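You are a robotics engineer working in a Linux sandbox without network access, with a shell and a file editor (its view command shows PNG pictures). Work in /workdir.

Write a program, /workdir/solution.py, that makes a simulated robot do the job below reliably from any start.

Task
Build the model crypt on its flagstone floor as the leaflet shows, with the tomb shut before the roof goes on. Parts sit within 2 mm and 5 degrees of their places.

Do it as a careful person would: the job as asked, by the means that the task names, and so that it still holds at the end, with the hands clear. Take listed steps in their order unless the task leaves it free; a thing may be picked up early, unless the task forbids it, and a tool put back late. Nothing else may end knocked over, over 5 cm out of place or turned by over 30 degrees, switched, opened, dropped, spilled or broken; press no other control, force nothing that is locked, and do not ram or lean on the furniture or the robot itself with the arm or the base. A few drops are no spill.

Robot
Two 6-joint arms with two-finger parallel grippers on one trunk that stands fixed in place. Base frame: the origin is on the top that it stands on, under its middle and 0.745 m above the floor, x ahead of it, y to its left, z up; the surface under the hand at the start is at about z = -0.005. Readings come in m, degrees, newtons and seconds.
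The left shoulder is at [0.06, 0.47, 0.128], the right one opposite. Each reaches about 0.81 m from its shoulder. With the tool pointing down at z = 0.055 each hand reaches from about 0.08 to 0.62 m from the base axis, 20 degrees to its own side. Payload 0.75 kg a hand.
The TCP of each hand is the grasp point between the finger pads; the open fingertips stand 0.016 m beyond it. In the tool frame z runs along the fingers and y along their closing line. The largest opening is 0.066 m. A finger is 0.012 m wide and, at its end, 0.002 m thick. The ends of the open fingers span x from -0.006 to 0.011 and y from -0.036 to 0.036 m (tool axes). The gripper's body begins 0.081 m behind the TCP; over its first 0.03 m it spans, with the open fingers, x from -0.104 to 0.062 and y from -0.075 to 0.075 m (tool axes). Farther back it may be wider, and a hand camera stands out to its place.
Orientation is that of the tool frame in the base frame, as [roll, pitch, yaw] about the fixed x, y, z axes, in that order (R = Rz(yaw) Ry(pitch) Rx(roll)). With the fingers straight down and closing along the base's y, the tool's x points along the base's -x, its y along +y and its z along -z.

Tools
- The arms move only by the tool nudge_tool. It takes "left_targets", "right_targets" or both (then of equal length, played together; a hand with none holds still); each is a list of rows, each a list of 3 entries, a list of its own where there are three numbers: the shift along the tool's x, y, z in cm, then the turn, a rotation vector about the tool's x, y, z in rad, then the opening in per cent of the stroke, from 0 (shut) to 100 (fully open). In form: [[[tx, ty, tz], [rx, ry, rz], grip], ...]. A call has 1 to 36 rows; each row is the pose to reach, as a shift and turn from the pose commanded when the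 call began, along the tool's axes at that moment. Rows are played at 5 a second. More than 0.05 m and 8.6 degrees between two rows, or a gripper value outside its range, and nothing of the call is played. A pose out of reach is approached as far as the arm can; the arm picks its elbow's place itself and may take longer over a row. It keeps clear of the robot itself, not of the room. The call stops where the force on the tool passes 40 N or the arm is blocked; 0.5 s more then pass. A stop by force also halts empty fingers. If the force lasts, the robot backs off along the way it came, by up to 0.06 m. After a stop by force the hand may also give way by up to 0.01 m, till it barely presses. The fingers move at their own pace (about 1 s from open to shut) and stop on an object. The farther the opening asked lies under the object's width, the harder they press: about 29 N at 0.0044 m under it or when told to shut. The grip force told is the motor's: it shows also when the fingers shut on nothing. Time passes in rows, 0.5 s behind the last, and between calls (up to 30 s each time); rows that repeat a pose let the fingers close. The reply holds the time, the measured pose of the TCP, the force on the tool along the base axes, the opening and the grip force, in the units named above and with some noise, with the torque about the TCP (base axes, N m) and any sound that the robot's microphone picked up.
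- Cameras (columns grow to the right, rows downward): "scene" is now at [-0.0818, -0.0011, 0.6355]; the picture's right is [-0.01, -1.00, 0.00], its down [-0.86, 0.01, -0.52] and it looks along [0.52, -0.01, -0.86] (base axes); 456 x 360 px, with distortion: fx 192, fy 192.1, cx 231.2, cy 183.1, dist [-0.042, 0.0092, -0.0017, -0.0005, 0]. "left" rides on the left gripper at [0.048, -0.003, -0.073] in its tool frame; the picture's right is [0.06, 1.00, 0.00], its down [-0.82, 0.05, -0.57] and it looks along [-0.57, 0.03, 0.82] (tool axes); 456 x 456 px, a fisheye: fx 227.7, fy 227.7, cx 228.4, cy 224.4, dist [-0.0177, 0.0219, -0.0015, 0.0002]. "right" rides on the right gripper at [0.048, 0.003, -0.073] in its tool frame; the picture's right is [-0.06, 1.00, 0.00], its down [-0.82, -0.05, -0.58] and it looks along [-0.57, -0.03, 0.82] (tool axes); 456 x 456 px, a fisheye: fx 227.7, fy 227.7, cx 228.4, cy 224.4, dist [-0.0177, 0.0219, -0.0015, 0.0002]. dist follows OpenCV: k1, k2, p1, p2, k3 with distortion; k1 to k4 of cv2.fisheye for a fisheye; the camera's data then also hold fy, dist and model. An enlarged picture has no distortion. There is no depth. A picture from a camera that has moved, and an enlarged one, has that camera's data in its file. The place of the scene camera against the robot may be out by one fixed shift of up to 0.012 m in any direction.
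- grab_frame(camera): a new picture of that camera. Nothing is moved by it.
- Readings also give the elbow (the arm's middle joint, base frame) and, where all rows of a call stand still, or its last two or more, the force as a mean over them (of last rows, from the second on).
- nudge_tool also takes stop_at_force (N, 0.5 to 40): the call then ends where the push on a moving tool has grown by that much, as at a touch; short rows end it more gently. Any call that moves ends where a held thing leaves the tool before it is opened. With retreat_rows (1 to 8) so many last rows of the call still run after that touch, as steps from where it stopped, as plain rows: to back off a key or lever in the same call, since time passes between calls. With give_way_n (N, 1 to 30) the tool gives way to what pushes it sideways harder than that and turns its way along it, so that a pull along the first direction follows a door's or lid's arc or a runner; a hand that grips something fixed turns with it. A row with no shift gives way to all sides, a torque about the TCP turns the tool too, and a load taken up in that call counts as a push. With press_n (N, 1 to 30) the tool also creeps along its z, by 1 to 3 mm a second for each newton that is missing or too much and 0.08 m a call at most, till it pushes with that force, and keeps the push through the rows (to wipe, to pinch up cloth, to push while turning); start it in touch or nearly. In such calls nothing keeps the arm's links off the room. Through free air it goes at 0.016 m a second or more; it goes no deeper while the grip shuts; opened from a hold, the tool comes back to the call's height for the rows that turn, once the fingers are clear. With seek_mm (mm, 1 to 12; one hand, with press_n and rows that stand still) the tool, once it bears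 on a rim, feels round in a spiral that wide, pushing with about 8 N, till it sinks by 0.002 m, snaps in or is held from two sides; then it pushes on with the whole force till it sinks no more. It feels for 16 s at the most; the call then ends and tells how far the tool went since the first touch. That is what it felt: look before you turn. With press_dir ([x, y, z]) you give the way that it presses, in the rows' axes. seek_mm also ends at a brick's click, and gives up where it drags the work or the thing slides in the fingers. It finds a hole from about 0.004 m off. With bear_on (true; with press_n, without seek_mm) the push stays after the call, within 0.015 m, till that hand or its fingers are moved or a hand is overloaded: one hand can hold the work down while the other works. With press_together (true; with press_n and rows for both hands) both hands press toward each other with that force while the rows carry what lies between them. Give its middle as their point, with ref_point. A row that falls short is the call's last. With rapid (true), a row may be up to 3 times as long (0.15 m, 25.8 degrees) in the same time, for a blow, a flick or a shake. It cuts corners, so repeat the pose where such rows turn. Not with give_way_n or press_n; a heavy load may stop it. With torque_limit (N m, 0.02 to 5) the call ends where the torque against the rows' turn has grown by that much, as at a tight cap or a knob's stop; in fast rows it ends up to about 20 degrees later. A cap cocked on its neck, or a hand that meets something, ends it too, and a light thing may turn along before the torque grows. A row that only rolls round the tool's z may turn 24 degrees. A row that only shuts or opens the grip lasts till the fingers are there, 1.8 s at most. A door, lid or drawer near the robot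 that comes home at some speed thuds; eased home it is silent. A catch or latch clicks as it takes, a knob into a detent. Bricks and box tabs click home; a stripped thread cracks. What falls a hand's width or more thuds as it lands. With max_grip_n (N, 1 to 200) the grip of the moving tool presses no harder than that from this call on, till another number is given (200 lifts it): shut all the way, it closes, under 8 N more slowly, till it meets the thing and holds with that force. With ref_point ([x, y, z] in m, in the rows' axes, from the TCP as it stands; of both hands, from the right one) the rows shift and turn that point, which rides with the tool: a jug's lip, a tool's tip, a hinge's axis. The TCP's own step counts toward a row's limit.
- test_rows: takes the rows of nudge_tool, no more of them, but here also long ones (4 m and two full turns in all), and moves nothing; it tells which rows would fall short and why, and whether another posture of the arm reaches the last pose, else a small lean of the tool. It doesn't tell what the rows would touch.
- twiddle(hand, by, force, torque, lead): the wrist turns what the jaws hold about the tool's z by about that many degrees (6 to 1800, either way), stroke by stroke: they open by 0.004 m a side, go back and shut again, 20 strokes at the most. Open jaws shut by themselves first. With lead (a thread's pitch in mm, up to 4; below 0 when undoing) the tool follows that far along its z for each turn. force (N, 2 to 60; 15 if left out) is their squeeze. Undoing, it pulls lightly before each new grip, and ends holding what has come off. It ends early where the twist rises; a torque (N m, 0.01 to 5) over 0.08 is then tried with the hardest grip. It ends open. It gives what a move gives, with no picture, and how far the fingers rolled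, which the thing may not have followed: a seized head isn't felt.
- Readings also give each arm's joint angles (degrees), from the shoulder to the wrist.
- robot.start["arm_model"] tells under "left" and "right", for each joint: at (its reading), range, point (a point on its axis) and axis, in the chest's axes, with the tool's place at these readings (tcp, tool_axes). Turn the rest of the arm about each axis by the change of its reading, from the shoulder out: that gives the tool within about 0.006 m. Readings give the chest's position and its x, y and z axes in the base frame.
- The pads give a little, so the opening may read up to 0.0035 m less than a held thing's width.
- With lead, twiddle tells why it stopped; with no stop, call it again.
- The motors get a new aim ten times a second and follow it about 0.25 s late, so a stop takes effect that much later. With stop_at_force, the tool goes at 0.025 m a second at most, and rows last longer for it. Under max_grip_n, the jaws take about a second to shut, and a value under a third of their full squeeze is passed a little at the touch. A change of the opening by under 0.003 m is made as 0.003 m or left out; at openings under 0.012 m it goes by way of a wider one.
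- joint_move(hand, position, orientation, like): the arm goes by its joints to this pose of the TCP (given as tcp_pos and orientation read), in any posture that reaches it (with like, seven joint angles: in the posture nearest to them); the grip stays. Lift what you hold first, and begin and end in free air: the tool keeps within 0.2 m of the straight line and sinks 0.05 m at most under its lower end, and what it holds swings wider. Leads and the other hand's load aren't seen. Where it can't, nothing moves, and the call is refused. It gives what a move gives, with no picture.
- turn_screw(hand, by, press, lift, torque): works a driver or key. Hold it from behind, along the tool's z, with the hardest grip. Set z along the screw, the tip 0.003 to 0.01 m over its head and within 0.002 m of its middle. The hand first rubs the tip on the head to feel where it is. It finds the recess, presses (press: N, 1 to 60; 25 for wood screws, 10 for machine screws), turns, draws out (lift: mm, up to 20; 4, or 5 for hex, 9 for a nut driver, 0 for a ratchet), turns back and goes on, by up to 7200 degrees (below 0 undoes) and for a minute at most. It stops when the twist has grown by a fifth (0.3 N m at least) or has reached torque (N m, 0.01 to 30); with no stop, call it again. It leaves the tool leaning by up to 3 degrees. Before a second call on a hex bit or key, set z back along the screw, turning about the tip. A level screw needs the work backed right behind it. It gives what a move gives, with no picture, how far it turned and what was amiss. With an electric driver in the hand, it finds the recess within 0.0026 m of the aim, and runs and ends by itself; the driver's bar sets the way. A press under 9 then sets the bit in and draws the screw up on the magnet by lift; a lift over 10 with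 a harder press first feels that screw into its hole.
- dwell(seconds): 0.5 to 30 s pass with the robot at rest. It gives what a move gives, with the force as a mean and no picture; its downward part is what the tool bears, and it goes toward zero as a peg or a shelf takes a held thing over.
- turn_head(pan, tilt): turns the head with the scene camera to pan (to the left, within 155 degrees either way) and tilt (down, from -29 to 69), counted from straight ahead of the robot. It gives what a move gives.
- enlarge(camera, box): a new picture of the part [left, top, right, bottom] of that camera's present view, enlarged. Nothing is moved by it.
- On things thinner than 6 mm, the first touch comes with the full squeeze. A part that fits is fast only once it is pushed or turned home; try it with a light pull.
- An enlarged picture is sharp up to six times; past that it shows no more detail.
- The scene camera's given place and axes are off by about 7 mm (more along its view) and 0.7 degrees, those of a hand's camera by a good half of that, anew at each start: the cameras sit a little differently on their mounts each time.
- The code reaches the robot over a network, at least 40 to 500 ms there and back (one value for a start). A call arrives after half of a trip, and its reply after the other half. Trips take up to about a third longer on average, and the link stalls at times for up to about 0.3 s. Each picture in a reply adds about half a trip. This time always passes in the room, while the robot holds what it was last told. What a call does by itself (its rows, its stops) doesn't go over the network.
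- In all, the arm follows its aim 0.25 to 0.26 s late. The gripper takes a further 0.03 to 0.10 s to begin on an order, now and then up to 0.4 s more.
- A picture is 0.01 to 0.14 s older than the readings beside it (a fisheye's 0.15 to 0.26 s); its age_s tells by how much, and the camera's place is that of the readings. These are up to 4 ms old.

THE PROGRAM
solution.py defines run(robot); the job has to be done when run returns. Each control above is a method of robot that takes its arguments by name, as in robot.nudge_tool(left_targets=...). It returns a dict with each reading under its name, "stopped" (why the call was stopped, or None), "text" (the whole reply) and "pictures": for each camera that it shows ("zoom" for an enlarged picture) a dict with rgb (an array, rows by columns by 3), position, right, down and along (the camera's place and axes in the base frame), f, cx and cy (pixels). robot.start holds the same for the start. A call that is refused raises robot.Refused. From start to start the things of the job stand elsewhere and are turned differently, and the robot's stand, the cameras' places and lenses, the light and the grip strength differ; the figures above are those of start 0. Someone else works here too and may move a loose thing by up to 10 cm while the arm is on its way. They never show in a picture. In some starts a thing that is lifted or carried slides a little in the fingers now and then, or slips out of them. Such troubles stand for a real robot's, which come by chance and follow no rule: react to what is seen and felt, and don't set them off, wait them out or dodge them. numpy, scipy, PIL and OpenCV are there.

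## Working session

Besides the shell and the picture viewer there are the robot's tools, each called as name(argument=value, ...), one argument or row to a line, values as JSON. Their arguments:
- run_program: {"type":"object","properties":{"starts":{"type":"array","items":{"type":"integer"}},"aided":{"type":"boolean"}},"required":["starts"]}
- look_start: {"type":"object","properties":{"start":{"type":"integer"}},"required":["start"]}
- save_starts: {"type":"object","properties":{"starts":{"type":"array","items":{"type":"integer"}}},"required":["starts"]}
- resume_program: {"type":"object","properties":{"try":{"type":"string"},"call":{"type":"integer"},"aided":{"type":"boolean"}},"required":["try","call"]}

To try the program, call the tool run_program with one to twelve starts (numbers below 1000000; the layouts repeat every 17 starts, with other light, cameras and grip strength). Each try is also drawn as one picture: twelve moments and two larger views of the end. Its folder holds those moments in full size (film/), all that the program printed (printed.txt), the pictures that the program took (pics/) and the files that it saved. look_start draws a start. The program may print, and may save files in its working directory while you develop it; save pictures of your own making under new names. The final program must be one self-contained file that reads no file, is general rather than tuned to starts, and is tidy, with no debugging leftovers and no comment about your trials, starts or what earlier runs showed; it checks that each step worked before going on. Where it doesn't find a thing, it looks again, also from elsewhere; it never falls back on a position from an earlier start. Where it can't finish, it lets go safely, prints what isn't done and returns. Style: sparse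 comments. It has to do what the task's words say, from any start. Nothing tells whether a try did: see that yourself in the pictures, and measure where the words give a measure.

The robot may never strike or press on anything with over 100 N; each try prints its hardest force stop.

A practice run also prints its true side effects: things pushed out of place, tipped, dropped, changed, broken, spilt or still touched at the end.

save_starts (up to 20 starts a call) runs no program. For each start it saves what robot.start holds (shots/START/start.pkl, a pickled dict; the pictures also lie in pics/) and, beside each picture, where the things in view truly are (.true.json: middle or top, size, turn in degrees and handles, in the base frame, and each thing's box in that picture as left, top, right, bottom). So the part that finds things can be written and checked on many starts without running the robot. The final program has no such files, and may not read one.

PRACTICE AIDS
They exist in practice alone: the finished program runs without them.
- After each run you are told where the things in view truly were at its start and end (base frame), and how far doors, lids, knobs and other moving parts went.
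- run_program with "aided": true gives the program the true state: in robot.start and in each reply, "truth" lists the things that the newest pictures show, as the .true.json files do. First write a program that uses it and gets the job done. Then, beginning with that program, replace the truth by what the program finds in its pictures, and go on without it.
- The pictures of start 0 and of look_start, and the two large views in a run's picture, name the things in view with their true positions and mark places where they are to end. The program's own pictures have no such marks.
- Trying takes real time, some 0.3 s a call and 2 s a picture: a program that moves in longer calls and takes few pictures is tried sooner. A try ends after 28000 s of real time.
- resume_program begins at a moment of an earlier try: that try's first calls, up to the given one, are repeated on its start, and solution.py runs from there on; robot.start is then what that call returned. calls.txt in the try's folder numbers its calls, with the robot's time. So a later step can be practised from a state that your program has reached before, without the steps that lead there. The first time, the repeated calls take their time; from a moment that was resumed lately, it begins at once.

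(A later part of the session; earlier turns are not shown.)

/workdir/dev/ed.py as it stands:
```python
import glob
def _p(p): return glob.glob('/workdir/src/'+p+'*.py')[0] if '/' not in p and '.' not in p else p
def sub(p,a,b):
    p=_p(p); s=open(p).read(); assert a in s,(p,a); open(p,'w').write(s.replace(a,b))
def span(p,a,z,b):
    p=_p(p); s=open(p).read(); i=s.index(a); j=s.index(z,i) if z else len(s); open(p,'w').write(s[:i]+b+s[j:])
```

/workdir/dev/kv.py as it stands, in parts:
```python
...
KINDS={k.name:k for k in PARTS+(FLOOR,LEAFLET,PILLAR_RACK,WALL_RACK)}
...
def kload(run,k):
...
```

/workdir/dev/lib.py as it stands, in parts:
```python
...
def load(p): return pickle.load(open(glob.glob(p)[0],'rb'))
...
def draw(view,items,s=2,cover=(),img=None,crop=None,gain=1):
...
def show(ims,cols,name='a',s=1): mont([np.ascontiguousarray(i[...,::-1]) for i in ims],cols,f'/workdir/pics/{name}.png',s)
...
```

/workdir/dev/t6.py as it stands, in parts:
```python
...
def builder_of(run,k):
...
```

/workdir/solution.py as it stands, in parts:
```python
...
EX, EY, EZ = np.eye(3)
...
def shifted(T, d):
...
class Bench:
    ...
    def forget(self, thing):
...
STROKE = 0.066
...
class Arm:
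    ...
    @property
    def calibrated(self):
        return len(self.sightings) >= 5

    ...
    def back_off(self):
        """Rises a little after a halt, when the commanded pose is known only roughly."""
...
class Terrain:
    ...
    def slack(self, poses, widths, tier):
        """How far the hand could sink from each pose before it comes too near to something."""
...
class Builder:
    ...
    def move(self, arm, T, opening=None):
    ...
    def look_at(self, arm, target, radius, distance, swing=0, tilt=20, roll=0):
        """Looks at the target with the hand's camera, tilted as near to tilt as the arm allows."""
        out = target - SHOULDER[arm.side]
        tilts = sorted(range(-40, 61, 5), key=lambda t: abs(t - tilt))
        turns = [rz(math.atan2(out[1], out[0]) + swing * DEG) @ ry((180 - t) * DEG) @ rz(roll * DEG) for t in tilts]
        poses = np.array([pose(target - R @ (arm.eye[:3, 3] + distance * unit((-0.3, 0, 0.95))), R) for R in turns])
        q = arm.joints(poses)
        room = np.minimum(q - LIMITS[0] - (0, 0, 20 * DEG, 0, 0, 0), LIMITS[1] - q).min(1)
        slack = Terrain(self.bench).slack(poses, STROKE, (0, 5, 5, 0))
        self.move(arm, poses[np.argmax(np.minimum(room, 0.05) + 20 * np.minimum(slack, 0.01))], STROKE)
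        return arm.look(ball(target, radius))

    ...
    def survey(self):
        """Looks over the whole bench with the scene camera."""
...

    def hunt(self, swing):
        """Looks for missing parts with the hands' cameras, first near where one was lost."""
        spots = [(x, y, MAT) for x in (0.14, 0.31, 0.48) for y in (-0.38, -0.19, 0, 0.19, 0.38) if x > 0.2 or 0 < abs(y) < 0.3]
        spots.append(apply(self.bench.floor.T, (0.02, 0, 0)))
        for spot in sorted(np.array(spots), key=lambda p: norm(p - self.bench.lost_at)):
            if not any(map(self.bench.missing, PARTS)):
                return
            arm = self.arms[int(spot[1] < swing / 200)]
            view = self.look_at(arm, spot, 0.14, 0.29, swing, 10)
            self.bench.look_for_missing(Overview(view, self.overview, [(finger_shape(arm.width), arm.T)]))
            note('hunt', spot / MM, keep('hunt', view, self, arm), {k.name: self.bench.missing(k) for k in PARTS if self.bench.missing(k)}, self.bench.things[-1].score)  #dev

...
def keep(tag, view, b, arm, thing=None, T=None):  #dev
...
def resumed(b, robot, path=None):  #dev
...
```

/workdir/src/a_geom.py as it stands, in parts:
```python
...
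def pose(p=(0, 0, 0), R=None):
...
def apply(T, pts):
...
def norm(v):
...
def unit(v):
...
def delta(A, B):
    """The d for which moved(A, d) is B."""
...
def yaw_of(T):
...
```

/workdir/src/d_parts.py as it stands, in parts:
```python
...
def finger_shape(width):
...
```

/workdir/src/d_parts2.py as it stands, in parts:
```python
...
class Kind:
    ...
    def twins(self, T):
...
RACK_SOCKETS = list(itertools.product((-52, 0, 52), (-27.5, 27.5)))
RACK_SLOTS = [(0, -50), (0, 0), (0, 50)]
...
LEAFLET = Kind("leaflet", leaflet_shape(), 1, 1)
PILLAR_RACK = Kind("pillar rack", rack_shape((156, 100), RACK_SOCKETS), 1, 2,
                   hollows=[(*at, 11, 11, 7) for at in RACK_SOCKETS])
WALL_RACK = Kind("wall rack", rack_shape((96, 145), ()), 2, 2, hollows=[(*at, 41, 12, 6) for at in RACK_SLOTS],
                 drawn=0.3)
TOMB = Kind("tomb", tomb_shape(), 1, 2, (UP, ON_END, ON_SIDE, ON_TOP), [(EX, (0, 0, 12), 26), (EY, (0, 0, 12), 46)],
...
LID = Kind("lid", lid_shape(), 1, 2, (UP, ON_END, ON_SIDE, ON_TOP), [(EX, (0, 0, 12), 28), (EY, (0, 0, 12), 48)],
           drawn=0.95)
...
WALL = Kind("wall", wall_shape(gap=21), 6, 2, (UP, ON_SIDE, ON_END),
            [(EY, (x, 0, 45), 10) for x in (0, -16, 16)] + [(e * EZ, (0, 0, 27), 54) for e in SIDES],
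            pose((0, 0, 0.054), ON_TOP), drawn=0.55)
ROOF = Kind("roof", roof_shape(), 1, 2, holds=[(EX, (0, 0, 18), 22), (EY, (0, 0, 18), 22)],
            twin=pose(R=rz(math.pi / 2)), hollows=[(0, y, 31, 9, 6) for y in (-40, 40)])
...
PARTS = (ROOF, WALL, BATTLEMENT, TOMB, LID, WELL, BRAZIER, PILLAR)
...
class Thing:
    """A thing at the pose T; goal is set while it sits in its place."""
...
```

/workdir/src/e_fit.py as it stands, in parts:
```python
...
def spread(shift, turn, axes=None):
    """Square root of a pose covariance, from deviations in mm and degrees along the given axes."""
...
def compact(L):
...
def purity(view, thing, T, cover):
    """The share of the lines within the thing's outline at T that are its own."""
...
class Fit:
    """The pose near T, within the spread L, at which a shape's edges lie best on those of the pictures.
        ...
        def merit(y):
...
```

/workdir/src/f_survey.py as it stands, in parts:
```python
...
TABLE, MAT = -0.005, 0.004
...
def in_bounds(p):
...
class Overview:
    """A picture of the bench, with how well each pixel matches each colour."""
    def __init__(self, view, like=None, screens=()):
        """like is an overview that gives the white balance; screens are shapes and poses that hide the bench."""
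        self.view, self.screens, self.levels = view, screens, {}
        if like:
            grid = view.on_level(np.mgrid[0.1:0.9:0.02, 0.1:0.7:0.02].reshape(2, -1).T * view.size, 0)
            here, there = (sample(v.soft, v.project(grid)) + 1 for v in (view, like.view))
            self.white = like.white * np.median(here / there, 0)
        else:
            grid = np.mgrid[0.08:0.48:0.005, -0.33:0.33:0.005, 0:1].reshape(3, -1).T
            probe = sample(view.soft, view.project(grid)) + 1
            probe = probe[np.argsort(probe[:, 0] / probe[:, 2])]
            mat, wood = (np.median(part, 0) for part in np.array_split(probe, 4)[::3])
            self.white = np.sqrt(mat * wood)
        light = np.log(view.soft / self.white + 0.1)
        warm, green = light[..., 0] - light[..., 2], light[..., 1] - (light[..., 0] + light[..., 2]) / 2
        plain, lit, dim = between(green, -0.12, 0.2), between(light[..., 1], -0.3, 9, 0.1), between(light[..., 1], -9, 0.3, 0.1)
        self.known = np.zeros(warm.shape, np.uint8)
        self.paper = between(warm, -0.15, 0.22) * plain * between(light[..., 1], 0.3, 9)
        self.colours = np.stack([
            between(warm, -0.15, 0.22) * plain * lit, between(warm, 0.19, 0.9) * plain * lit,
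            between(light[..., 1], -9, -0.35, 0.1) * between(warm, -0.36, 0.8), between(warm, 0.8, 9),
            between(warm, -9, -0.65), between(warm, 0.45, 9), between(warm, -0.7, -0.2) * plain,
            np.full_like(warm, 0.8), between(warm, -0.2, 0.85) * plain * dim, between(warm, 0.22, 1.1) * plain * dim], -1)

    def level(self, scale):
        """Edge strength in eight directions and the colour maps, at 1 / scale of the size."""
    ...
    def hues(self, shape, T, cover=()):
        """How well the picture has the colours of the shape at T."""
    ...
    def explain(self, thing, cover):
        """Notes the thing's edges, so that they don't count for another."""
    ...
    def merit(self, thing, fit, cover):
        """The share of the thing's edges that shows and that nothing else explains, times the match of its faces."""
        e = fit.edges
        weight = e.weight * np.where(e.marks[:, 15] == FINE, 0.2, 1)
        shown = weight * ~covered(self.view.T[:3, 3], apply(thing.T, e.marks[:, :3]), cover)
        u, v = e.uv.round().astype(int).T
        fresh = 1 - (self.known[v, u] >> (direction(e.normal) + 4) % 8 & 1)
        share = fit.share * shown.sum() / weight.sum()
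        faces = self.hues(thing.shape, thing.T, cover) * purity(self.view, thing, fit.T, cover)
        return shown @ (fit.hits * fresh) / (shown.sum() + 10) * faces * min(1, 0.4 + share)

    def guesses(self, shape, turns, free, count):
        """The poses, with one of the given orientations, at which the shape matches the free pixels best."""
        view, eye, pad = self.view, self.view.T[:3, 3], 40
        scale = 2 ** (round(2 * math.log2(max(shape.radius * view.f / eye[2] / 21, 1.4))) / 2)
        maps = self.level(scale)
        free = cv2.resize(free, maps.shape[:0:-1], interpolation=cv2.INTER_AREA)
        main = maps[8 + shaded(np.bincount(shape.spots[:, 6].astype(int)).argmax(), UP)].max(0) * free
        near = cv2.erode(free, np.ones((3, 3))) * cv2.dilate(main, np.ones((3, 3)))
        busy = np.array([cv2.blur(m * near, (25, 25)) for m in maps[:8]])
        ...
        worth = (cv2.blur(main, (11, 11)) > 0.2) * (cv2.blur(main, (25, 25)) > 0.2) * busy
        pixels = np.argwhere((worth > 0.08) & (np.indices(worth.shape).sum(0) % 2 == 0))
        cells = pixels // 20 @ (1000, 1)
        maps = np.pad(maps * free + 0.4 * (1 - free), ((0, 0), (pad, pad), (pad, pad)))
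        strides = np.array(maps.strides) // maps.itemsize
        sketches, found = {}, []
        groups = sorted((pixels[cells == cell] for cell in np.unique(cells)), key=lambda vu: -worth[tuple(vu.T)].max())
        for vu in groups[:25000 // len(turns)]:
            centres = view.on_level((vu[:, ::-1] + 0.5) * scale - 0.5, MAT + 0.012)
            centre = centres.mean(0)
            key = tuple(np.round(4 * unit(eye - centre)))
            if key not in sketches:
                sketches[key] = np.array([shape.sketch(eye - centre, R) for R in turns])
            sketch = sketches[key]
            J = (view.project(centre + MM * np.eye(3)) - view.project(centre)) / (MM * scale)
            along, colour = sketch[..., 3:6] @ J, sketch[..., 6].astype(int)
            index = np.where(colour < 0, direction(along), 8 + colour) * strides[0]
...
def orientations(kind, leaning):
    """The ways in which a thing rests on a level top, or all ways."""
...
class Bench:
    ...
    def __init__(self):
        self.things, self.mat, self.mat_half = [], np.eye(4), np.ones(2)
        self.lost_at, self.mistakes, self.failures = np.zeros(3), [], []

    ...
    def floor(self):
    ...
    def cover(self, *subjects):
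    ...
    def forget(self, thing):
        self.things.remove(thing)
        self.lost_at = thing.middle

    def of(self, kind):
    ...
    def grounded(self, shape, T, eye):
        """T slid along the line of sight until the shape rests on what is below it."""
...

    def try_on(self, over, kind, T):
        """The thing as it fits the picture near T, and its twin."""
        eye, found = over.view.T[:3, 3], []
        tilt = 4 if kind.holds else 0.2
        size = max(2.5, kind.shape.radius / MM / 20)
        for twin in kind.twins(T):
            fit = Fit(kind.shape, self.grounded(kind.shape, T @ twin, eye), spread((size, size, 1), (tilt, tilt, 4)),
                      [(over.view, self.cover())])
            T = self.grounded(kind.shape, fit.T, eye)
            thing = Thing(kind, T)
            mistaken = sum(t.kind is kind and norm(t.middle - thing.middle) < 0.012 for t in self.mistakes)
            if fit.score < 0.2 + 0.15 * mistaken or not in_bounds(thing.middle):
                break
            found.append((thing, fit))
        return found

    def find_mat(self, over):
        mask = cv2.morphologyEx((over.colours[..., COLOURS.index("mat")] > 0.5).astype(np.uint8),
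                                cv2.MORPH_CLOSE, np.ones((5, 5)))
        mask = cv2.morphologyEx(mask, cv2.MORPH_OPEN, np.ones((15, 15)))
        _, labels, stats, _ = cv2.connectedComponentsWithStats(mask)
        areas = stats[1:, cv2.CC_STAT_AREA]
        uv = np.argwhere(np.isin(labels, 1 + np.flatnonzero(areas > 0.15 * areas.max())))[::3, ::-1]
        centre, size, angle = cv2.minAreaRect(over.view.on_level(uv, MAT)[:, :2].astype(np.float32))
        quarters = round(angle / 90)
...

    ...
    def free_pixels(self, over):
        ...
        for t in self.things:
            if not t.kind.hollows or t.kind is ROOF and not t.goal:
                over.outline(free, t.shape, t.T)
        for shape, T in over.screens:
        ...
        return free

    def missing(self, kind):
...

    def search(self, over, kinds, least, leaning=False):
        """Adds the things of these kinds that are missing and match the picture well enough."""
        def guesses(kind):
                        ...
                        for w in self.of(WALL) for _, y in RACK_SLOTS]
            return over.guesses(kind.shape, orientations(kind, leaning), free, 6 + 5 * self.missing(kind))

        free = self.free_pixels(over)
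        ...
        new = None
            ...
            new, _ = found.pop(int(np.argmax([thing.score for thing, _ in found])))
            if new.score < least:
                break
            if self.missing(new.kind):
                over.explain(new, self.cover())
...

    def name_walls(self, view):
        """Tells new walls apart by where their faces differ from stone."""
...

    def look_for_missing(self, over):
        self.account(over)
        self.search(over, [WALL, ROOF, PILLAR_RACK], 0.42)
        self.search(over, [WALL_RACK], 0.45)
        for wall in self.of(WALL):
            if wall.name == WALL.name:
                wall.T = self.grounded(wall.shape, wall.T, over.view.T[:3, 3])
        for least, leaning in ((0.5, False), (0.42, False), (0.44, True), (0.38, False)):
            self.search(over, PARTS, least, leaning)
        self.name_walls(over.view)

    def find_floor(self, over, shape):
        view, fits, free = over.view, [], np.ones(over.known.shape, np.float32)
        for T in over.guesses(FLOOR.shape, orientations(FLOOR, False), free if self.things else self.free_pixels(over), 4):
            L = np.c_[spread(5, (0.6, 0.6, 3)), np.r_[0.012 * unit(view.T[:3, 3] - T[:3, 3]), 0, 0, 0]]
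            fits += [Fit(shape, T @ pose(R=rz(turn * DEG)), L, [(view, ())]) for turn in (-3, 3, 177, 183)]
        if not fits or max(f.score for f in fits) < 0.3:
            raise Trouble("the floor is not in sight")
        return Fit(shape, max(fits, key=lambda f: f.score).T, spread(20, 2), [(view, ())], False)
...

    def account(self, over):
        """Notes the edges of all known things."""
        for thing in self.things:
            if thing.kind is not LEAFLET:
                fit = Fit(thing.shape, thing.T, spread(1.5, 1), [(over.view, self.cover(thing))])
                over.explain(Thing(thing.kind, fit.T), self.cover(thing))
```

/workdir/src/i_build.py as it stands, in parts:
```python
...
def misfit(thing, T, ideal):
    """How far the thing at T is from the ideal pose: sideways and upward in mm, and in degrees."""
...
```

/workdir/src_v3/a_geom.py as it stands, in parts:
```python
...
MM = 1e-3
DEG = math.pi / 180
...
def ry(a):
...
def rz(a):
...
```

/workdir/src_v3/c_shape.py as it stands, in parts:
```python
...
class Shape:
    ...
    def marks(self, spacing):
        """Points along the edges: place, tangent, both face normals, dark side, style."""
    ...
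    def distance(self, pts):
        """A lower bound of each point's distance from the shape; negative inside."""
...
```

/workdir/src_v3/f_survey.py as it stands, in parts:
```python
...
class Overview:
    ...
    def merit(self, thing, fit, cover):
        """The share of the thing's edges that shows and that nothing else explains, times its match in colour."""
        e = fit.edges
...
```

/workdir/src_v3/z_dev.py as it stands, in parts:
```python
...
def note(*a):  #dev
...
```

```bash
cd /workdir/dev; python3 - <<'E'
from ed import *
import pickle
P2='/workdir/src/d_parts2.py'
sub(P2,'hollows=[(*at, 11, 11, 7) for at in RACK_SOCKETS])','hollows=[(*at, 11, 11, 7) for at in RACK_SOCKETS], drawn=0.2)')
sub(P2,'drawn=0.3)','drawn=0.2)')
o=pickle.load(open('det_old.pkl','rb'))
print({k:len(v[3]) for k,v in o.items()})

sub('f_survey','''    def guesses(self, shape, turns, free, count):''','''    def guesses(self, shape, turns, free, count, height=0.012):''')
sub('f_survey','''scale - 0.5, MAT + 0.012)''','''scale - 0.5, MAT + height)''')
sub('f_survey','''        self.view, self.screens, self.levels = view, screens, {}
        if like:''','''        self.view, self.screens, self.levels, self.close = view, screens, {}, like is not None
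        if self.close:''')
sub('f_survey','''        """like is an overview that gives the white balance; screens are shapes and poses that hide the bench."""''',
'''        """For a close picture, like gives the white balance, and screens are shapes and poses that hide the bench."""''')
sub('f_survey','''self.lost_at, self.mistakes, self.failures = np.zeros(3), [], []''','''self.lost_at, self.hints, self.mistakes, self.failures = None, [], [], []''')
span('f_survey','    def try_on','    def find_mat','''    def gap(self, thing, other):
        return other.shape.distance(apply(inv(other.T) @ thing.T, thing.shape.marks(4 * MM)[:, :3])).min()

    def possible(self, thing, lift):
        """Whether a thing can lie that high over the ground, and among the others."""
        gap = min(self.gap(thing, other) for other in self.things if other.kind.holds or other is self.floor)
        return gap > -8 * MM and lift > -9 * MM and (lift < 9 * MM or gap < 6 * MM)

    def try_on(self, over, kind, T):
        """The thing as it fits the picture near T, and its twin. Only a close picture tells how far away it is."""
        eye, found = over.view.T[:3, 3], []
        tilt = 4 if kind.holds else 0.2
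        size = max(2.5, kind.shape.radius / MM / 20)
        depth = np.r_[0.008 * over.close * unit(eye - apply(T, kind.shape.middle)), 0, 0, 0]
        L = compact(np.c_[spread((size, size, 1), (tilt, tilt, 4)), depth])
        T = T if over.close else self.grounded(kind.shape, T, eye)
        for twin in kind.twins(T):
            fit = Fit(kind.shape, T @ twin, L, [(over.view, self.cover())])
            resting = self.grounded(kind.shape, fit.T, eye)
            T = fit.T if over.close else resting
            thing = Thing(kind, T)
            mistaken = sum(t.kind is kind and norm(t.middle - thing.middle) < 0.012 for t in self.mistakes)
            if fit.score < 0.2 + 0.15 * mistaken or not in_bounds(thing.middle):
                break
            if not over.close or self.possible(thing, T[2, 3] - resting[2, 3]):
                found.append((thing, fit))
        return found

''')
sub('f_survey','''            if not t.kind.hollows or t.kind is ROOF and not t.goal:
''','''            if t.kind is LEAFLET or t.kind.holds and not over.close and not (t.kind is ROOF and t.goal):
''')
sub('f_survey','''            return over.guesses(kind.shape, orientations(kind, leaning), free, 6 + 5 * self.missing(kind))
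''','''            return [T for height in ((0.014, 0.04, 0.07) if over.close else (0.012,))
                    for T in over.guesses(kind.shape, orientations(kind, leaning), free, 6 + 5 * self.missing(kind), height)]
''')
sub('f_survey','''            if new.score < least:
                break
''','''            if new.score < least:
                return self.hints.append(new)
''')
span('f_survey','    def look_for_missing','    def find_floor','''    def look_for_missing(self, over):
        """Adds what is found; hints then holds what matched best of the rest."""
        self.hints = []
        self.account(over)
        if not over.close:
            self.search(over, [WALL, ROOF, PILLAR_RACK], 0.42)
            self.search(over, [WALL_RACK], 0.45)
            for wall in self.of(WALL):
                if wall.name == WALL.name:
                    wall.T = self.grounded(wall.shape, wall.T, over.view.T[:3, 3])
            self.search(over, PARTS, 0.5)
        self.search(over, PARTS, 0.5 if over.close else 0.42)
        self.search(over, PARTS, 0.42, leaning=True)
        if not over.close:
            self.search(over, PARTS, 0.38)
        self.name_walls(over.view)

''')
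span('f_survey','    def account',None,'''    def account(self, over):
        """Notes the edges of all known things, and follows loose parts that were knocked a little."""
        for thing in (t for t in self.things if t.kind is not LEAFLET):
            sights = [(over.view, self.cover(thing))]
            fit = Fit(thing.shape, thing.T, spread(1.5 + over.close * (thing not in self.built), 1), sights)
            if over.close and thing.kind.holds and not thing.goal and fit.score < 0.45 and fit.share > 0.4:
                knocked = Fit(thing.shape, thing.T, spread(4, 8), sights)
                if knocked.score > max(fit.score + 0.1, 0.42):
                    fit, thing.T = knocked, knocked.T
            over.explain(Thing(thing.kind, fit.T), self.cover(thing))
''')
E
cat > d2.py <<'E'
from t6 import *
from multiprocessing import Pool
cv2.setNumThreads(1)
def setup(run,k,ks=None):
    b,A,v,s,d=builder_of(run,k)
    o=Overview(v,Overview(kload(run,ks)['v']),[(finger_shape(A.width),A.T)]) if ks else Overview(v)
    return b,A,o
def one(a):
    run,k,ks,name=a; kind=KINDS[name]
    b,A,o=setup(run,k,ks); B=b.bench
    if not B.missing(kind): B.things.remove(B.of(kind)[-1])
    t0=time.time(); B.look_for_missing(o)
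    c=B.of(kind)[-1:] if not B.missing(kind) else sorted(B.hints,key=lambda t:-t.score)[:1]
    print(a,'%.0fs'%(time.time()-t0),'missing' if B.missing(kind) else 'FOUND',[('%.2f'%t.score,(t.middle/MM).round()) for t in c],flush=True)
    return draw(o.view,[(t.shape,t.T) for t in c],1,crop=456 if c and not ks else None)
if __name__=='__main__':
    J=eval(sys.argv[1])
    show(Pool(2).map(one,J,1),4)
E
rm -f ../pics/a.png; timeout 560 python3 d2.py "[('027_start119',k,18,'lid') for k in (19,20)]+[('027_start128',k,18,'lid') for k in (19,24,31,32)]+[('027_start123',k,145,'lid') for k in (141,143,144,146,147,148)]"
```

```text
{'102': 25, '103': 25, '104': 25, '105': 25, '106': 25, '107': 25, '108': 25, '109': 25, '110': 25, '111': 25, '112': 25, '113': 25, '114': 25, '115': 22, '116': 25, '117': 23, '118': 25, '20': 25, '21': 25, '27': 25, '30': 25, '31': 25}
('027_start119', 19, 18, 'lid') 7s missing [('0.30', array([427.,  11.,  28.]))]
('027_start119', 20, 18, 'lid') 8s missing [('0.30', array([427.,  10.,  25.]))]
('027_start128', 19, 18, 'lid') 7s missing [('0.40', array([436., 267.,  40.]))]
('027_start128', 24, 18, 'lid') 7s missing [('0.37', array([443., 267.,  41.]))]
('027_start128', 31, 18, 'lid') 7s missing [('0.40', array([440., 267.,  37.]))]
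('027_start128', 32, 18, 'lid') 7s missing [('0.41', array([434., 271.,  45.]))]
('027_start123', 141, 145, 'lid') 6s missing [('0.23', array([420.,  86.,  39.]))]
('027_start123', 143, 145, 'lid') 6s missing [('0.20', array([390., -42.,  71.]))]
('027_start123', 146, 145, 'lid') 6s missing [('0.30', array([419.,  82.,  45.]))]
('027_start123', 144, 145, 'lid') 8s missing [('0.24', array([381.,  60.,  34.]))]
('027_start123', 148, 145, 'lid') 6s missing [('0.21', array([445., -43.,  43.]))]
('027_start123', 147, 145, 'lid') 7s missing [('0.16', array([417.,  86.,  47.]))]
```

View /workdir/pics/a.png

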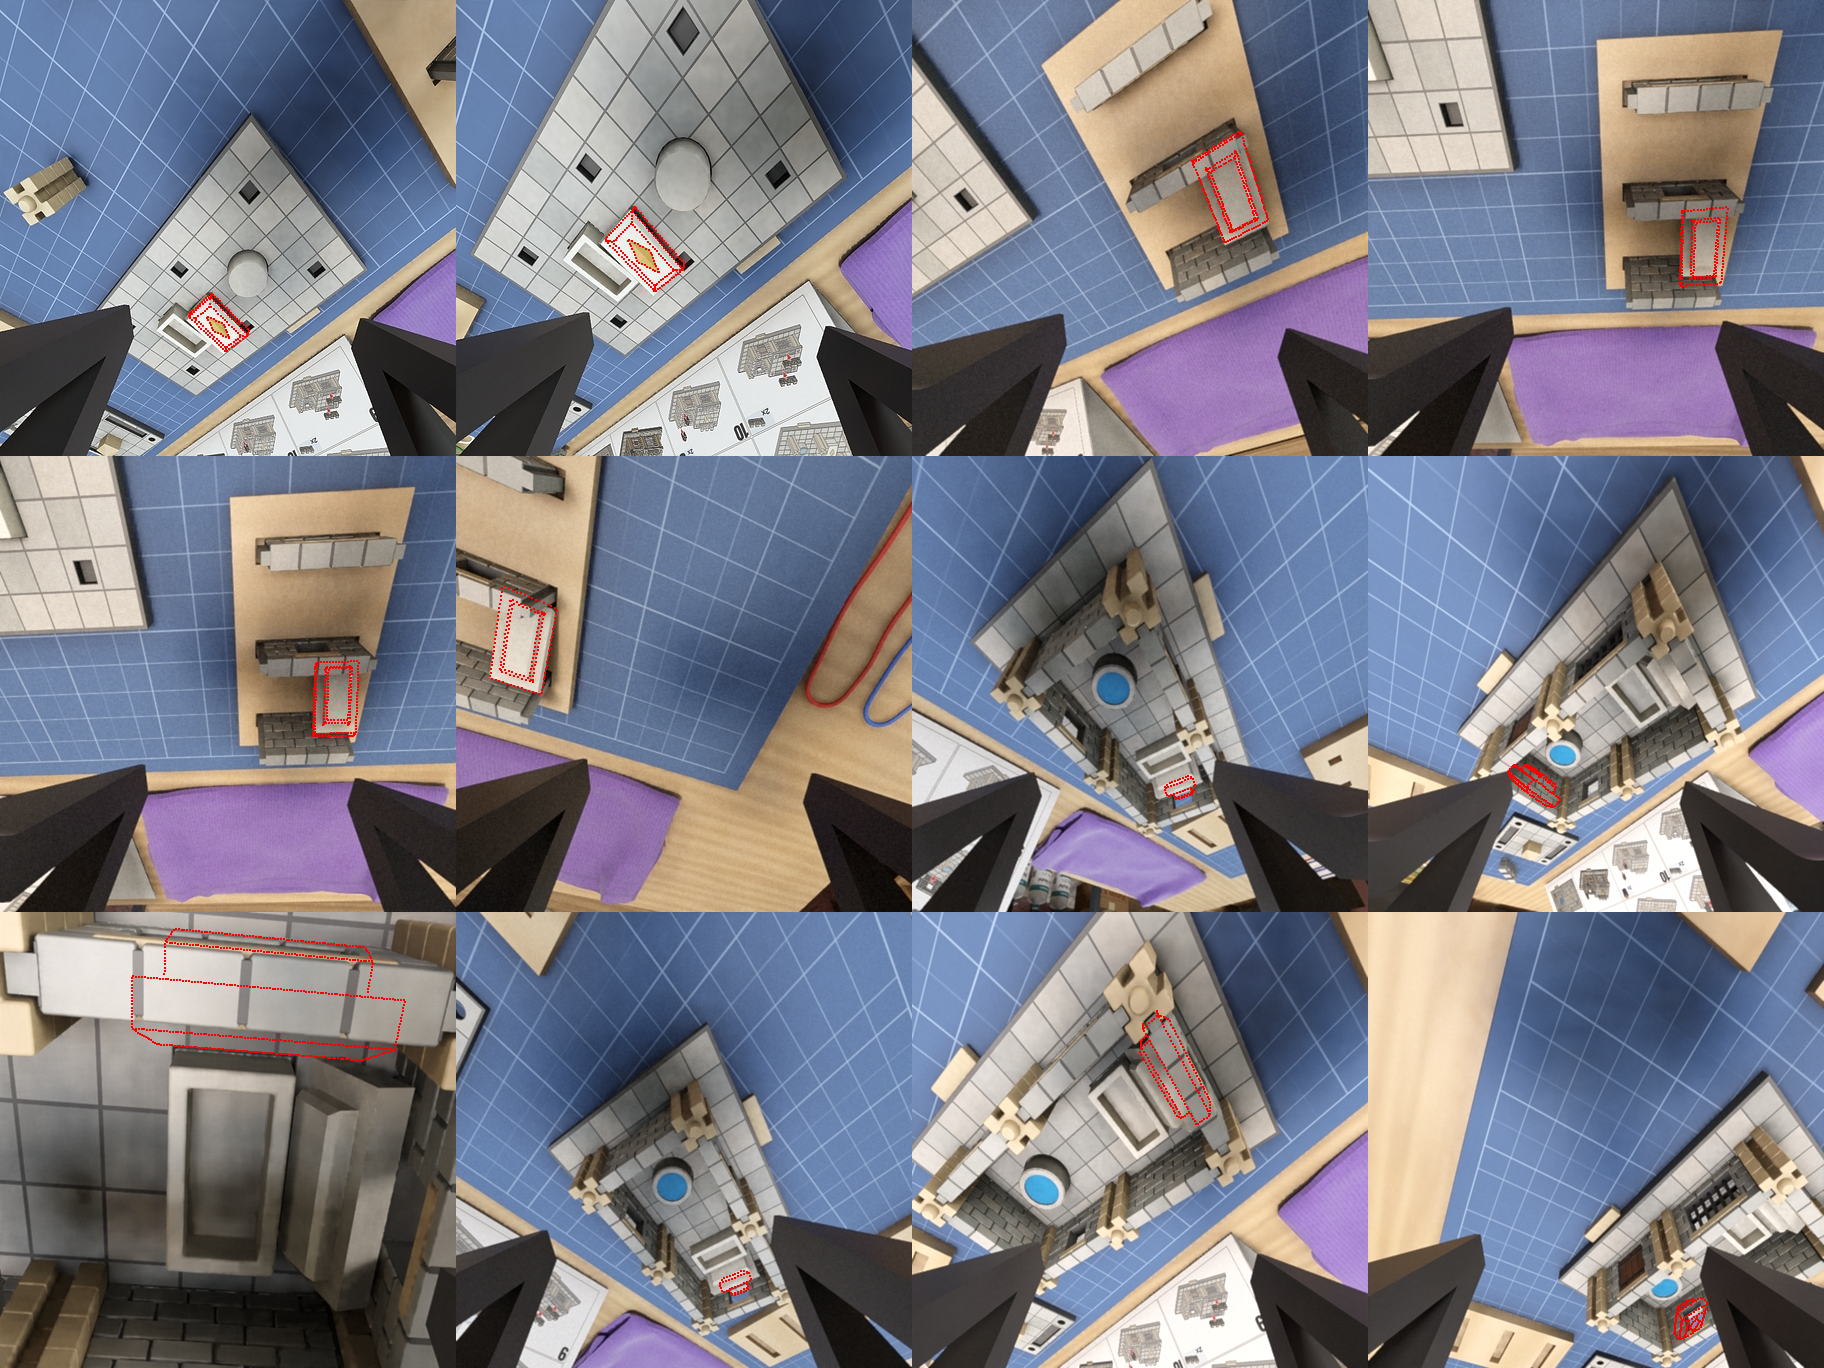

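```bash
cd /workdir/dev; rm -f ../pics/a.png; cat > d3.py <<'E'
from d2 import *
ims=[]
for k in (141,142,143,144,146,147):
    b,A,o=setup('027_start123',k,145); B=b.bench; B.things=[t for t in B.things if t.kind is not LID]; B.account(o)
    T=B.floor.T@pose((-.0655,0,.015),ry(-111*DEG))@pose(-LID.shape.middle)
    f=Fit(LID.shape,T,spread(1.5,2),[(o.view,B.cover())]); t=Thing(LID,f.T)
    print(k,'score %.2f merit %.2f hue %.2f pur %.2f share %.2f'%(f.score,o.merit(t,f,B.cover()),o.hues(t.shape,t.T,B.cover()),purity(o.view,t,t.T,B.cover()),f.share),delta(T,f.T)/U,t.middle/MM)
    if k in (144,147):
        ims.append(draw(o.view,[(t.shape,t.T)],1))
        eye=o.view.T[:3,3]; scale = 2 ** (round(2 * math.log2(max(LID.shape.radius * o.view.f / eye[2] / 21, 1.4))) / 2)
        m=o.level(scale)[:8].max(0); ims.append(np.repeat(cv2.resize((255*m).astype(np.uint8),(456,456),interpolation=0)[...,None],3,2))
show(ims,4)
E
timeout 300 python3 d3.py
```

```text
141 score 0.55 merit 0.17 hue 0.60 pur 0.93 share 0.62 [ 0.25  0.63  1.11  0.19 -1.71 -1.17] [421.92  76.27  35.12]
142 score 0.64 merit 0.30 hue 0.77 pur 0.99 share 0.56 [-0.15 -0.03  1.05  1.44 -0.21 -0.14] [420.99  75.77  35.5 ]
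143 score 0.55 merit 0.09 hue 0.89 pur 0.82 share 0.50 [-0.4  -3.11  0.75  0.84 -0.41  0.57] [421.23  72.77  35.55]
144 score 0.40 merit 0.16 hue 0.54 pur 0.77 share 0.85 [-0.76 -0.94  0.42 -1.75  0.15  0.06] [420.92  74.79  34.83]
146 score 0.54 merit 0.12 hue 0.56 pur 0.84 share 0.63 [-0.27  1.26  1.25 -0.11 -1.26 -1.15] [421.8   76.76  36.26]
147 score 0.54 merit 0.29 hue 0.91 pur 0.95 share 0.67 [-0.36 -1.11  0.12  1.15 -0.73 -0.25] [421.54  74.48  35.3 ]
```

View /workdir/pics/a.png

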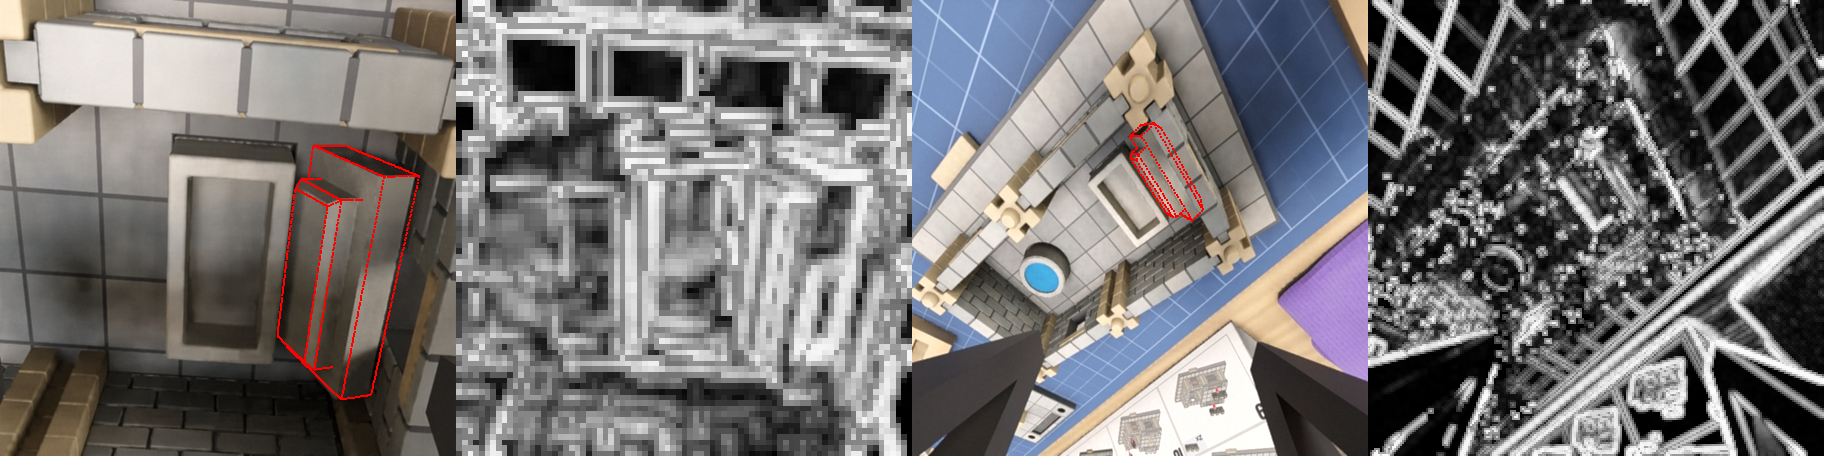

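```bash
cd /workdir/dev; python3 - <<'E'
from ed import *
span('f_survey','    def search(','    def name_walls','''    def candidates(self, over, kinds, leaning):
        """The missing things of these kinds as they may lie in the picture, each with its fit."""
        def guesses(kind):
            if kind is WALL_RACK:
                return [pose(w.T[:3, 3], rz(yaw_of(w.T))) @ pose((0, y * MM, 0))
                        for w in self.of(WALL) for _, y in RACK_SLOTS]
            turns, count = orientations(kind, leaning), 6 + 5 * self.missing(kind)
            return [T for height in ((0.014, 0.04, 0.07) if over.close else (0.012,))
                    for T in over.guesses(kind.shape, turns, free, count, height)]

        free = self.free_pixels(over)
        return [pair for kind in filter(self.missing, kinds) for T in guesses(kind) for pair in self.try_on(over, kind, T)]

    def search(self, over, kinds, least, leaning=False):
        """Adds the things of these kinds that are missing and match the picture well enough."""
        found, new = self.candidates(over, kinds, leaning), None
        while found:
            for thing, fit in found:
                if new is None or norm(thing.middle - new.middle) < 1.6 * (thing.shape.radius + new.shape.radius):
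                    thing.score = over.merit(thing, fit, self.cover())
            new, _ = found.pop(int(np.argmax([thing.score for thing, _ in found])))
            if new.score < least:
                break
            if self.missing(new.kind):
                over.explain(new, self.cover())
                self.things.append(new)

    def suspects(self, over):
        """The best matches of missing parts in a close picture."""
        self.account(over)
        found = self.candidates(over, PARTS, leaning=True)
        for thing, fit in found:
            thing.score = over.merit(thing, fit, self.cover()) * purity(over.view, thing, thing.T, self.cover())
        return sorted((thing for thing, _ in found), key=lambda t: -t.score)[:10]

    def confirm(self, overs):
        """Adds the suspect that best matches close pictures from several sides, if it matches well enough."""
        cover = self.cover()
        suspects = [thing for over in overs for thing in self.suspects(over)]
        for thing in suspects:
            thing.T = Fit(thing.shape, thing.T, spread(3, 5), [(over.view, cover) for over in overs]).T
            fits = [Fit(thing.shape, thing.T, spread(0.6, 0.5), [(over.view, cover)]) for over in overs]
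            total = sum(f.share * f.score * purity(over.view, thing, f.T, cover) for f, over in zip(fits, overs))
            hues = max(over.hues(thing.shape, thing.T, cover) for over in overs)
            thing.score = total / (0.25 + sum(f.share for f in fits)) * min(hues + 0.25, 1) * (self.gap(thing) > -3 * MM)
        for new in sorted(suspects, key=lambda t: t.score)[-1:]:
            note('confirm', new.name, new.score, new.middle / MM)  #dev
            if new.score > 0.36:
                self.things.append(new)
                self.name_walls(overs[0].view)
        return suspects  #dev

''')
span('f_survey','    def look_for_missing','    def find_floor','''    def look_for_missing(self, over):
        self.account(over)
        self.search(over, [WALL, ROOF, PILLAR_RACK], 0.42)
        self.search(over, [WALL_RACK], 0.45)
        for wall in self.of(WALL):
            if wall.name == WALL.name:
                wall.T = self.grounded(wall.shape, wall.T, over.view.T[:3, 3])
        for least, leaning in ((0.5, False), (0.42, False), (0.44, True), (0.38, False)):
            self.search(over, PARTS, least, leaning)
        self.name_walls(over.view)

''')
span('f_survey','    def gap','    def try_on','''    def gap(self, thing):
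        """How far the thing is from the nearest other part."""
        corners = thing.shape.corners[0]
        pts = apply(thing.T, np.r_[thing.shape.marks(4 * MM)[:, :3], (corners + corners.mean(0)) / 2])
        return min(t.shape.distance(apply(inv(t.T), pts)).min() for t in self.things if t.kind.holds or t is self.floor)

    def possible(self, thing, lift):
        """Whether a thing can lie that high over the ground, and among the others."""
        return lift > -9 * MM and (lift < 9 * MM or self.gap(thing) < 6 * MM)

''')
sub('f_survey','''self.lost_at, self.hints, self.mistakes, self.failures = None, [], [], []''','''self.lost_at, self.mistakes, self.failures = [], [], []''')
sub('f_survey','''        self.lost_at = thing.middle
''','''        self.lost_at = [thing.middle]
''')
sub('f_survey','''        """The share of the thing's edges that shows and that nothing else explains, times the match of its faces."""''',
'''        """The share of the thing's edges that shows and that nothing else explains, times its match in colour."""''')
sub('f_survey','''        faces = self.hues(thing.shape, thing.T, cover) * purity(self.view, thing, fit.T, cover)
        return shown @ (fit.hits * fresh) / (shown.sum() + 10) * faces * min(1, 0.4 + share)''',
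'''        found = shown @ (fit.hits * fresh) / (shown.sum() + 10)
        return found * self.hues(thing.shape, thing.T, cover) * min(1, 0.4 + share)''')
E
cat > d4.py <<'E'
from d2 import *
import lib
lib.note=lambda *a:None
def one(a):
    run,ks,K,name,true=a; kind=KINDS[name]; t0=time.time()
    S=[setup(run,k,ks) for k in K]; B=S[0][0].bench
    if not B.missing(kind): B.things.remove(B.of(kind)[-1])
    sus=B.confirm([s[2] for s in S])
    good=[norm(t.middle/MM-true)<7 for t in sus]
    r=sorted(sus,key=lambda t:-t.score)
    rest=[t for t in r if norm(t.middle-r[0].middle)>4*MM or misfit(t,t.T,r[0].T)[2]>15]
    print(run[-3:],K,'%.0fs'%(time.time()-t0),''.join('X' if g and t.score>.33 else 'x' if g else '.' for g,t in zip(good,sus)),[('%.2f'%t.score,(t.middle/MM).round()) for t in r[:1]+rest[:2]],flush=True)
    return draw(S[0][2].view,[(t.shape,t.T) for t in r[:1]],1)
J=[('027_start119',18,(19,20,21),'lid',(430,12,35)),('027_start128',18,(19,24,31),'lid',(446,262,38)),('027_start123',145,(141,142,143),'lid',(421,75,35)),('027_start123',145,(146,147,148),'lid',(421,75,35)),('027_start123',145,(144,147,143),'lid',(421,75,35)),('027_start128',18,(21,25,26),'lid',(446,262,38))]
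if __name__=='__main__':
    show(Pool(2).map(one,eval(sys.argv[1]) if sys.argv[1:] else J,1),4)
E
rm -f ../pics/a.png; timeout 560 python3 d4.py | sed 's/array//g'
```

```text
119 (19, 20, 21) 18s ...................X....... [('0.52', ([425.,   7.,  30.])), ('0.38', ([426.,  12.,  39.])), ('0.22', ([427.,  33.,  40.]))]
128 (19, 24, 31) 19s x.xxx.........xx............x. [('0.43', ([493., 233.,  20.])), ('0.40', ([479., 230.,  38.])), ('0.40', ([482., 244.,  39.]))]
123 (141, 142, 143) 17s ..................... [('0.27', ([399.,  38.,  81.])), ('0.21', ([396.,  53.,  76.])), ('0.19', ([ 242., 1939.,   19.]))]
123 (146, 147, 148) 18s .............................. [('0.23', ([410.,  59.,  49.])), ('0.21', ([404.,  63.,  68.])), ('0.21', ([407.,  69.,  46.]))]
123 (144, 147, 143) 20s .x............................ [('0.18', ([403.,  58.,  66.])), ('0.13', ([409.,  71.,  74.])), ('0.10', ([424.,  73.,  44.]))]
128 (21, 25, 26) 24s .............................. [('0.30', ([489., 248.,  60.])), ('0.17', ([486., 242.,  54.])), ('0.14', ([487., 259.,  66.]))]
```

View /workdir/pics/a.png

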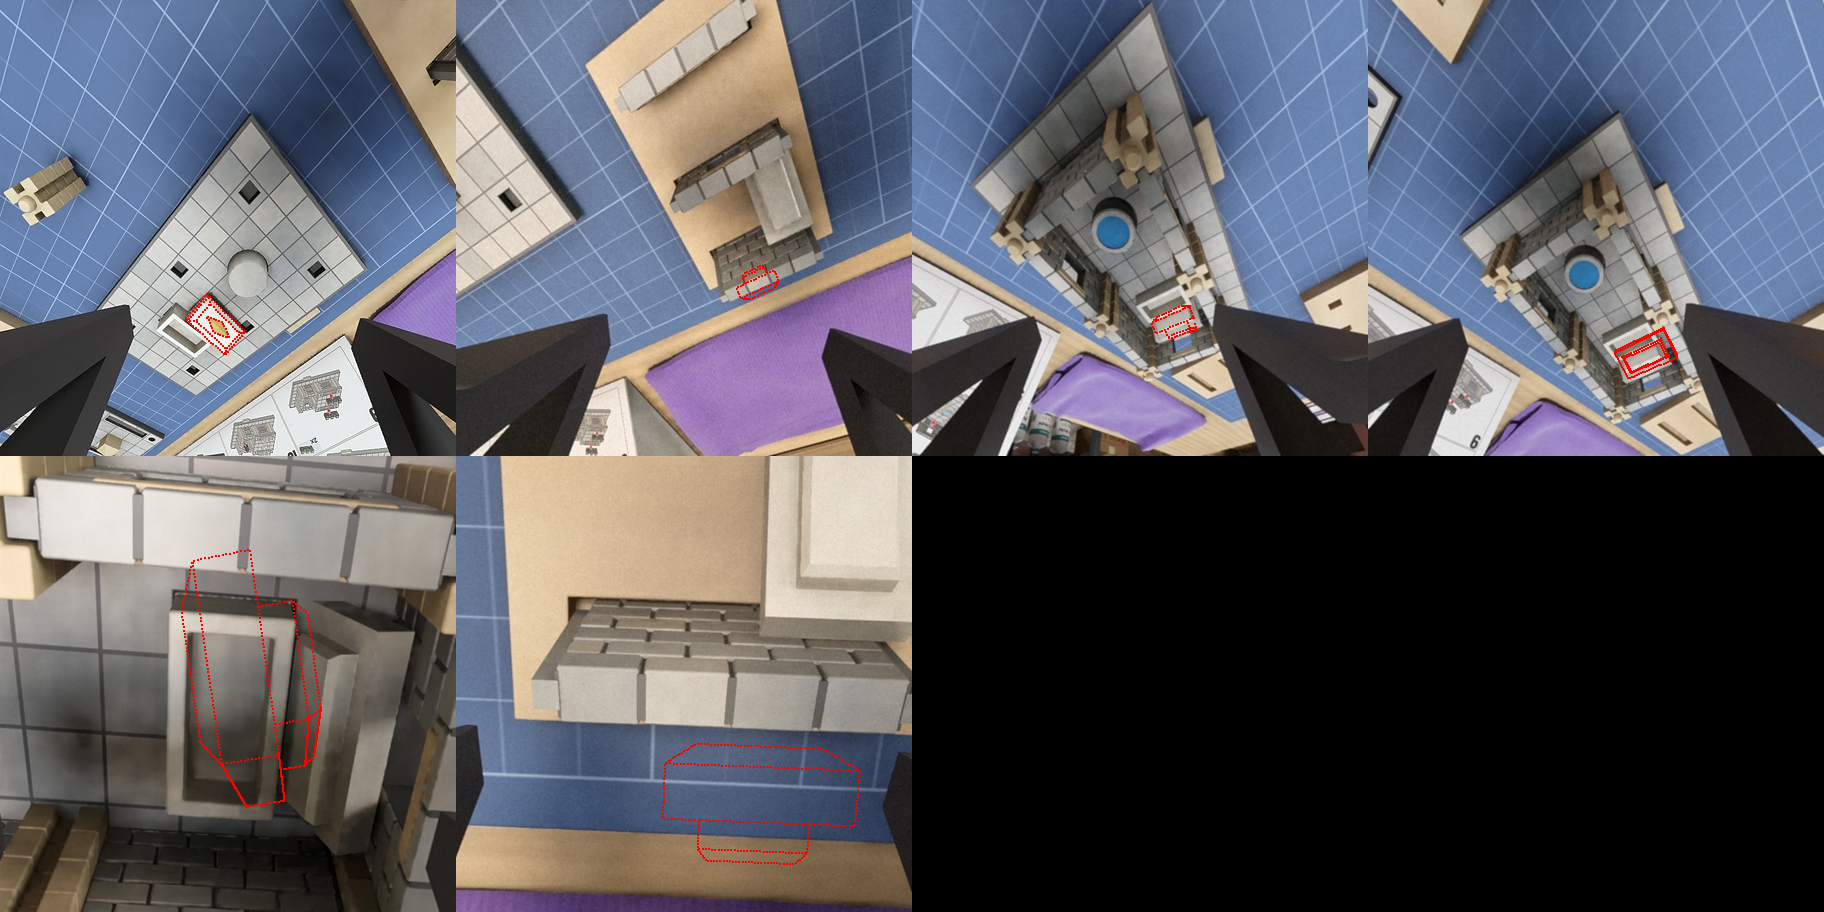

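```bash
cd /workdir/dev; python3 - <<'E'
from ed import *
span('i_build','    def hunt(','    def calibrate','''    def glance(self, spot, radius, distance, swing, roll=0):
        arm = self.arms[int(spot[1] < swing / 200)]
        view = self.look_at(arm, spot, radius, distance, swing, 5, roll)
        note('glance', spot / MM, keep('glance', view, self, arm))  #dev
        return Overview(view, self.overview, [(finger_shape(arm.width), arm.T)])

    def examine(self, spot, swing):
        self.bench.confirm([self.glance(spot, 0.07, 0.18, swing, swing + roll) for roll in (-115, 0, 115)])

    def hunt(self, swing):
        """Looks for missing parts with the hands' cameras, first where one was lost."""
        spots = [(x, y, MAT) for x in (0.14, 0.31, 0.48) for y in (-0.38, -0.19, 0, 0.19, 0.38)]
        spots = [np.array(p) for p in spots if p[0] > 0.2 or 0 < abs(p[1]) < 0.3] + [self.bench.floor.middle]
        lost = [np.r_[p[:2], MAT + 0.03] for p in self.bench.lost_at]
        for spot in lost + sorted(spots, key=lambda p: norm(p - sum(lost))):
            if not any(map(self.bench.missing, PARTS)):
                return
            suspects = self.bench.suspects(self.glance(spot, 0.14, 0.29, swing))
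            for place in [thing.middle for thing in suspects[:1] if thing.score > 0.27] + lost:
                if any(map(self.bench.missing, PARTS)):
                    self.examine(place, swing)
            lost = []

''')
sub('i_build','''        self.move(arm, poses[np.argmax(np.minimum(room, 0.05) + 20 * np.minimum(slack, 0.01))], STROKE)
''','''        k = np.argmax(np.minimum(room, 0.05) + 20 * np.minimum(slack, 0.01))
        self.move(arm, shifted(poses[k], EZ * max(-slack[k], 0)), STROKE)
''')
E
cat > exp10.py <<'E'
def _run(robot):
    b=resumed(Builder(robot),robot)
    for a in b.arms: a.aim=None; a.back_off()
    b.bench.forget(b.bench.of(LID)[0])
    b.survey()
    for swing in (0,25): 
        for t in b.bench.of(LID): b.bench.forget(t)
        b.examine(np.array(SPOT),swing)
E
cd ..; for r in 119 128; do grep -E " (20[6-9]|22[7-9]|230)\.[0-9] s" runs/027_start$r/calls.txt | head -8; ls runs/027_start$r/cp002* runs/027_start$r/cp001*; done; (cat src/*.py; echo "SPOT=(.412,.05,.034)"; cat dev/exp10.py) > solution.py; cp runs/027_start123/cp00775.0.pkl dev/resume.pkl
```

```text
121 206.9 s nudge_tool
122 208.5 s nudge_tool
141 230.5 s nudge_tool
142 230.6 s enlarge
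runs/027_start119/cp00131.7.pkl
runs/027_start119/cp00164.3.pkl
runs/027_start119/cp00190.4.pkl
106 206.3 s enlarge
107 207.9 s nudge_tool
108 208.9 s nudge_tool
117 227.5 s nudge_tool
118 229.3 s nudge_tool
runs/027_start128/cp00110.7.pkl
runs/027_start128/cp00140.0.pkl
runs/027_start128/cp00178.8.pkl
runs/027_start128/cp00212.9.pkl
runs/027_start128/cp00259.8.pkl
runs/027_start128/cp00266.0.pklls: cannot access 'runs/027_start119/cp002*': No such file or directory
```

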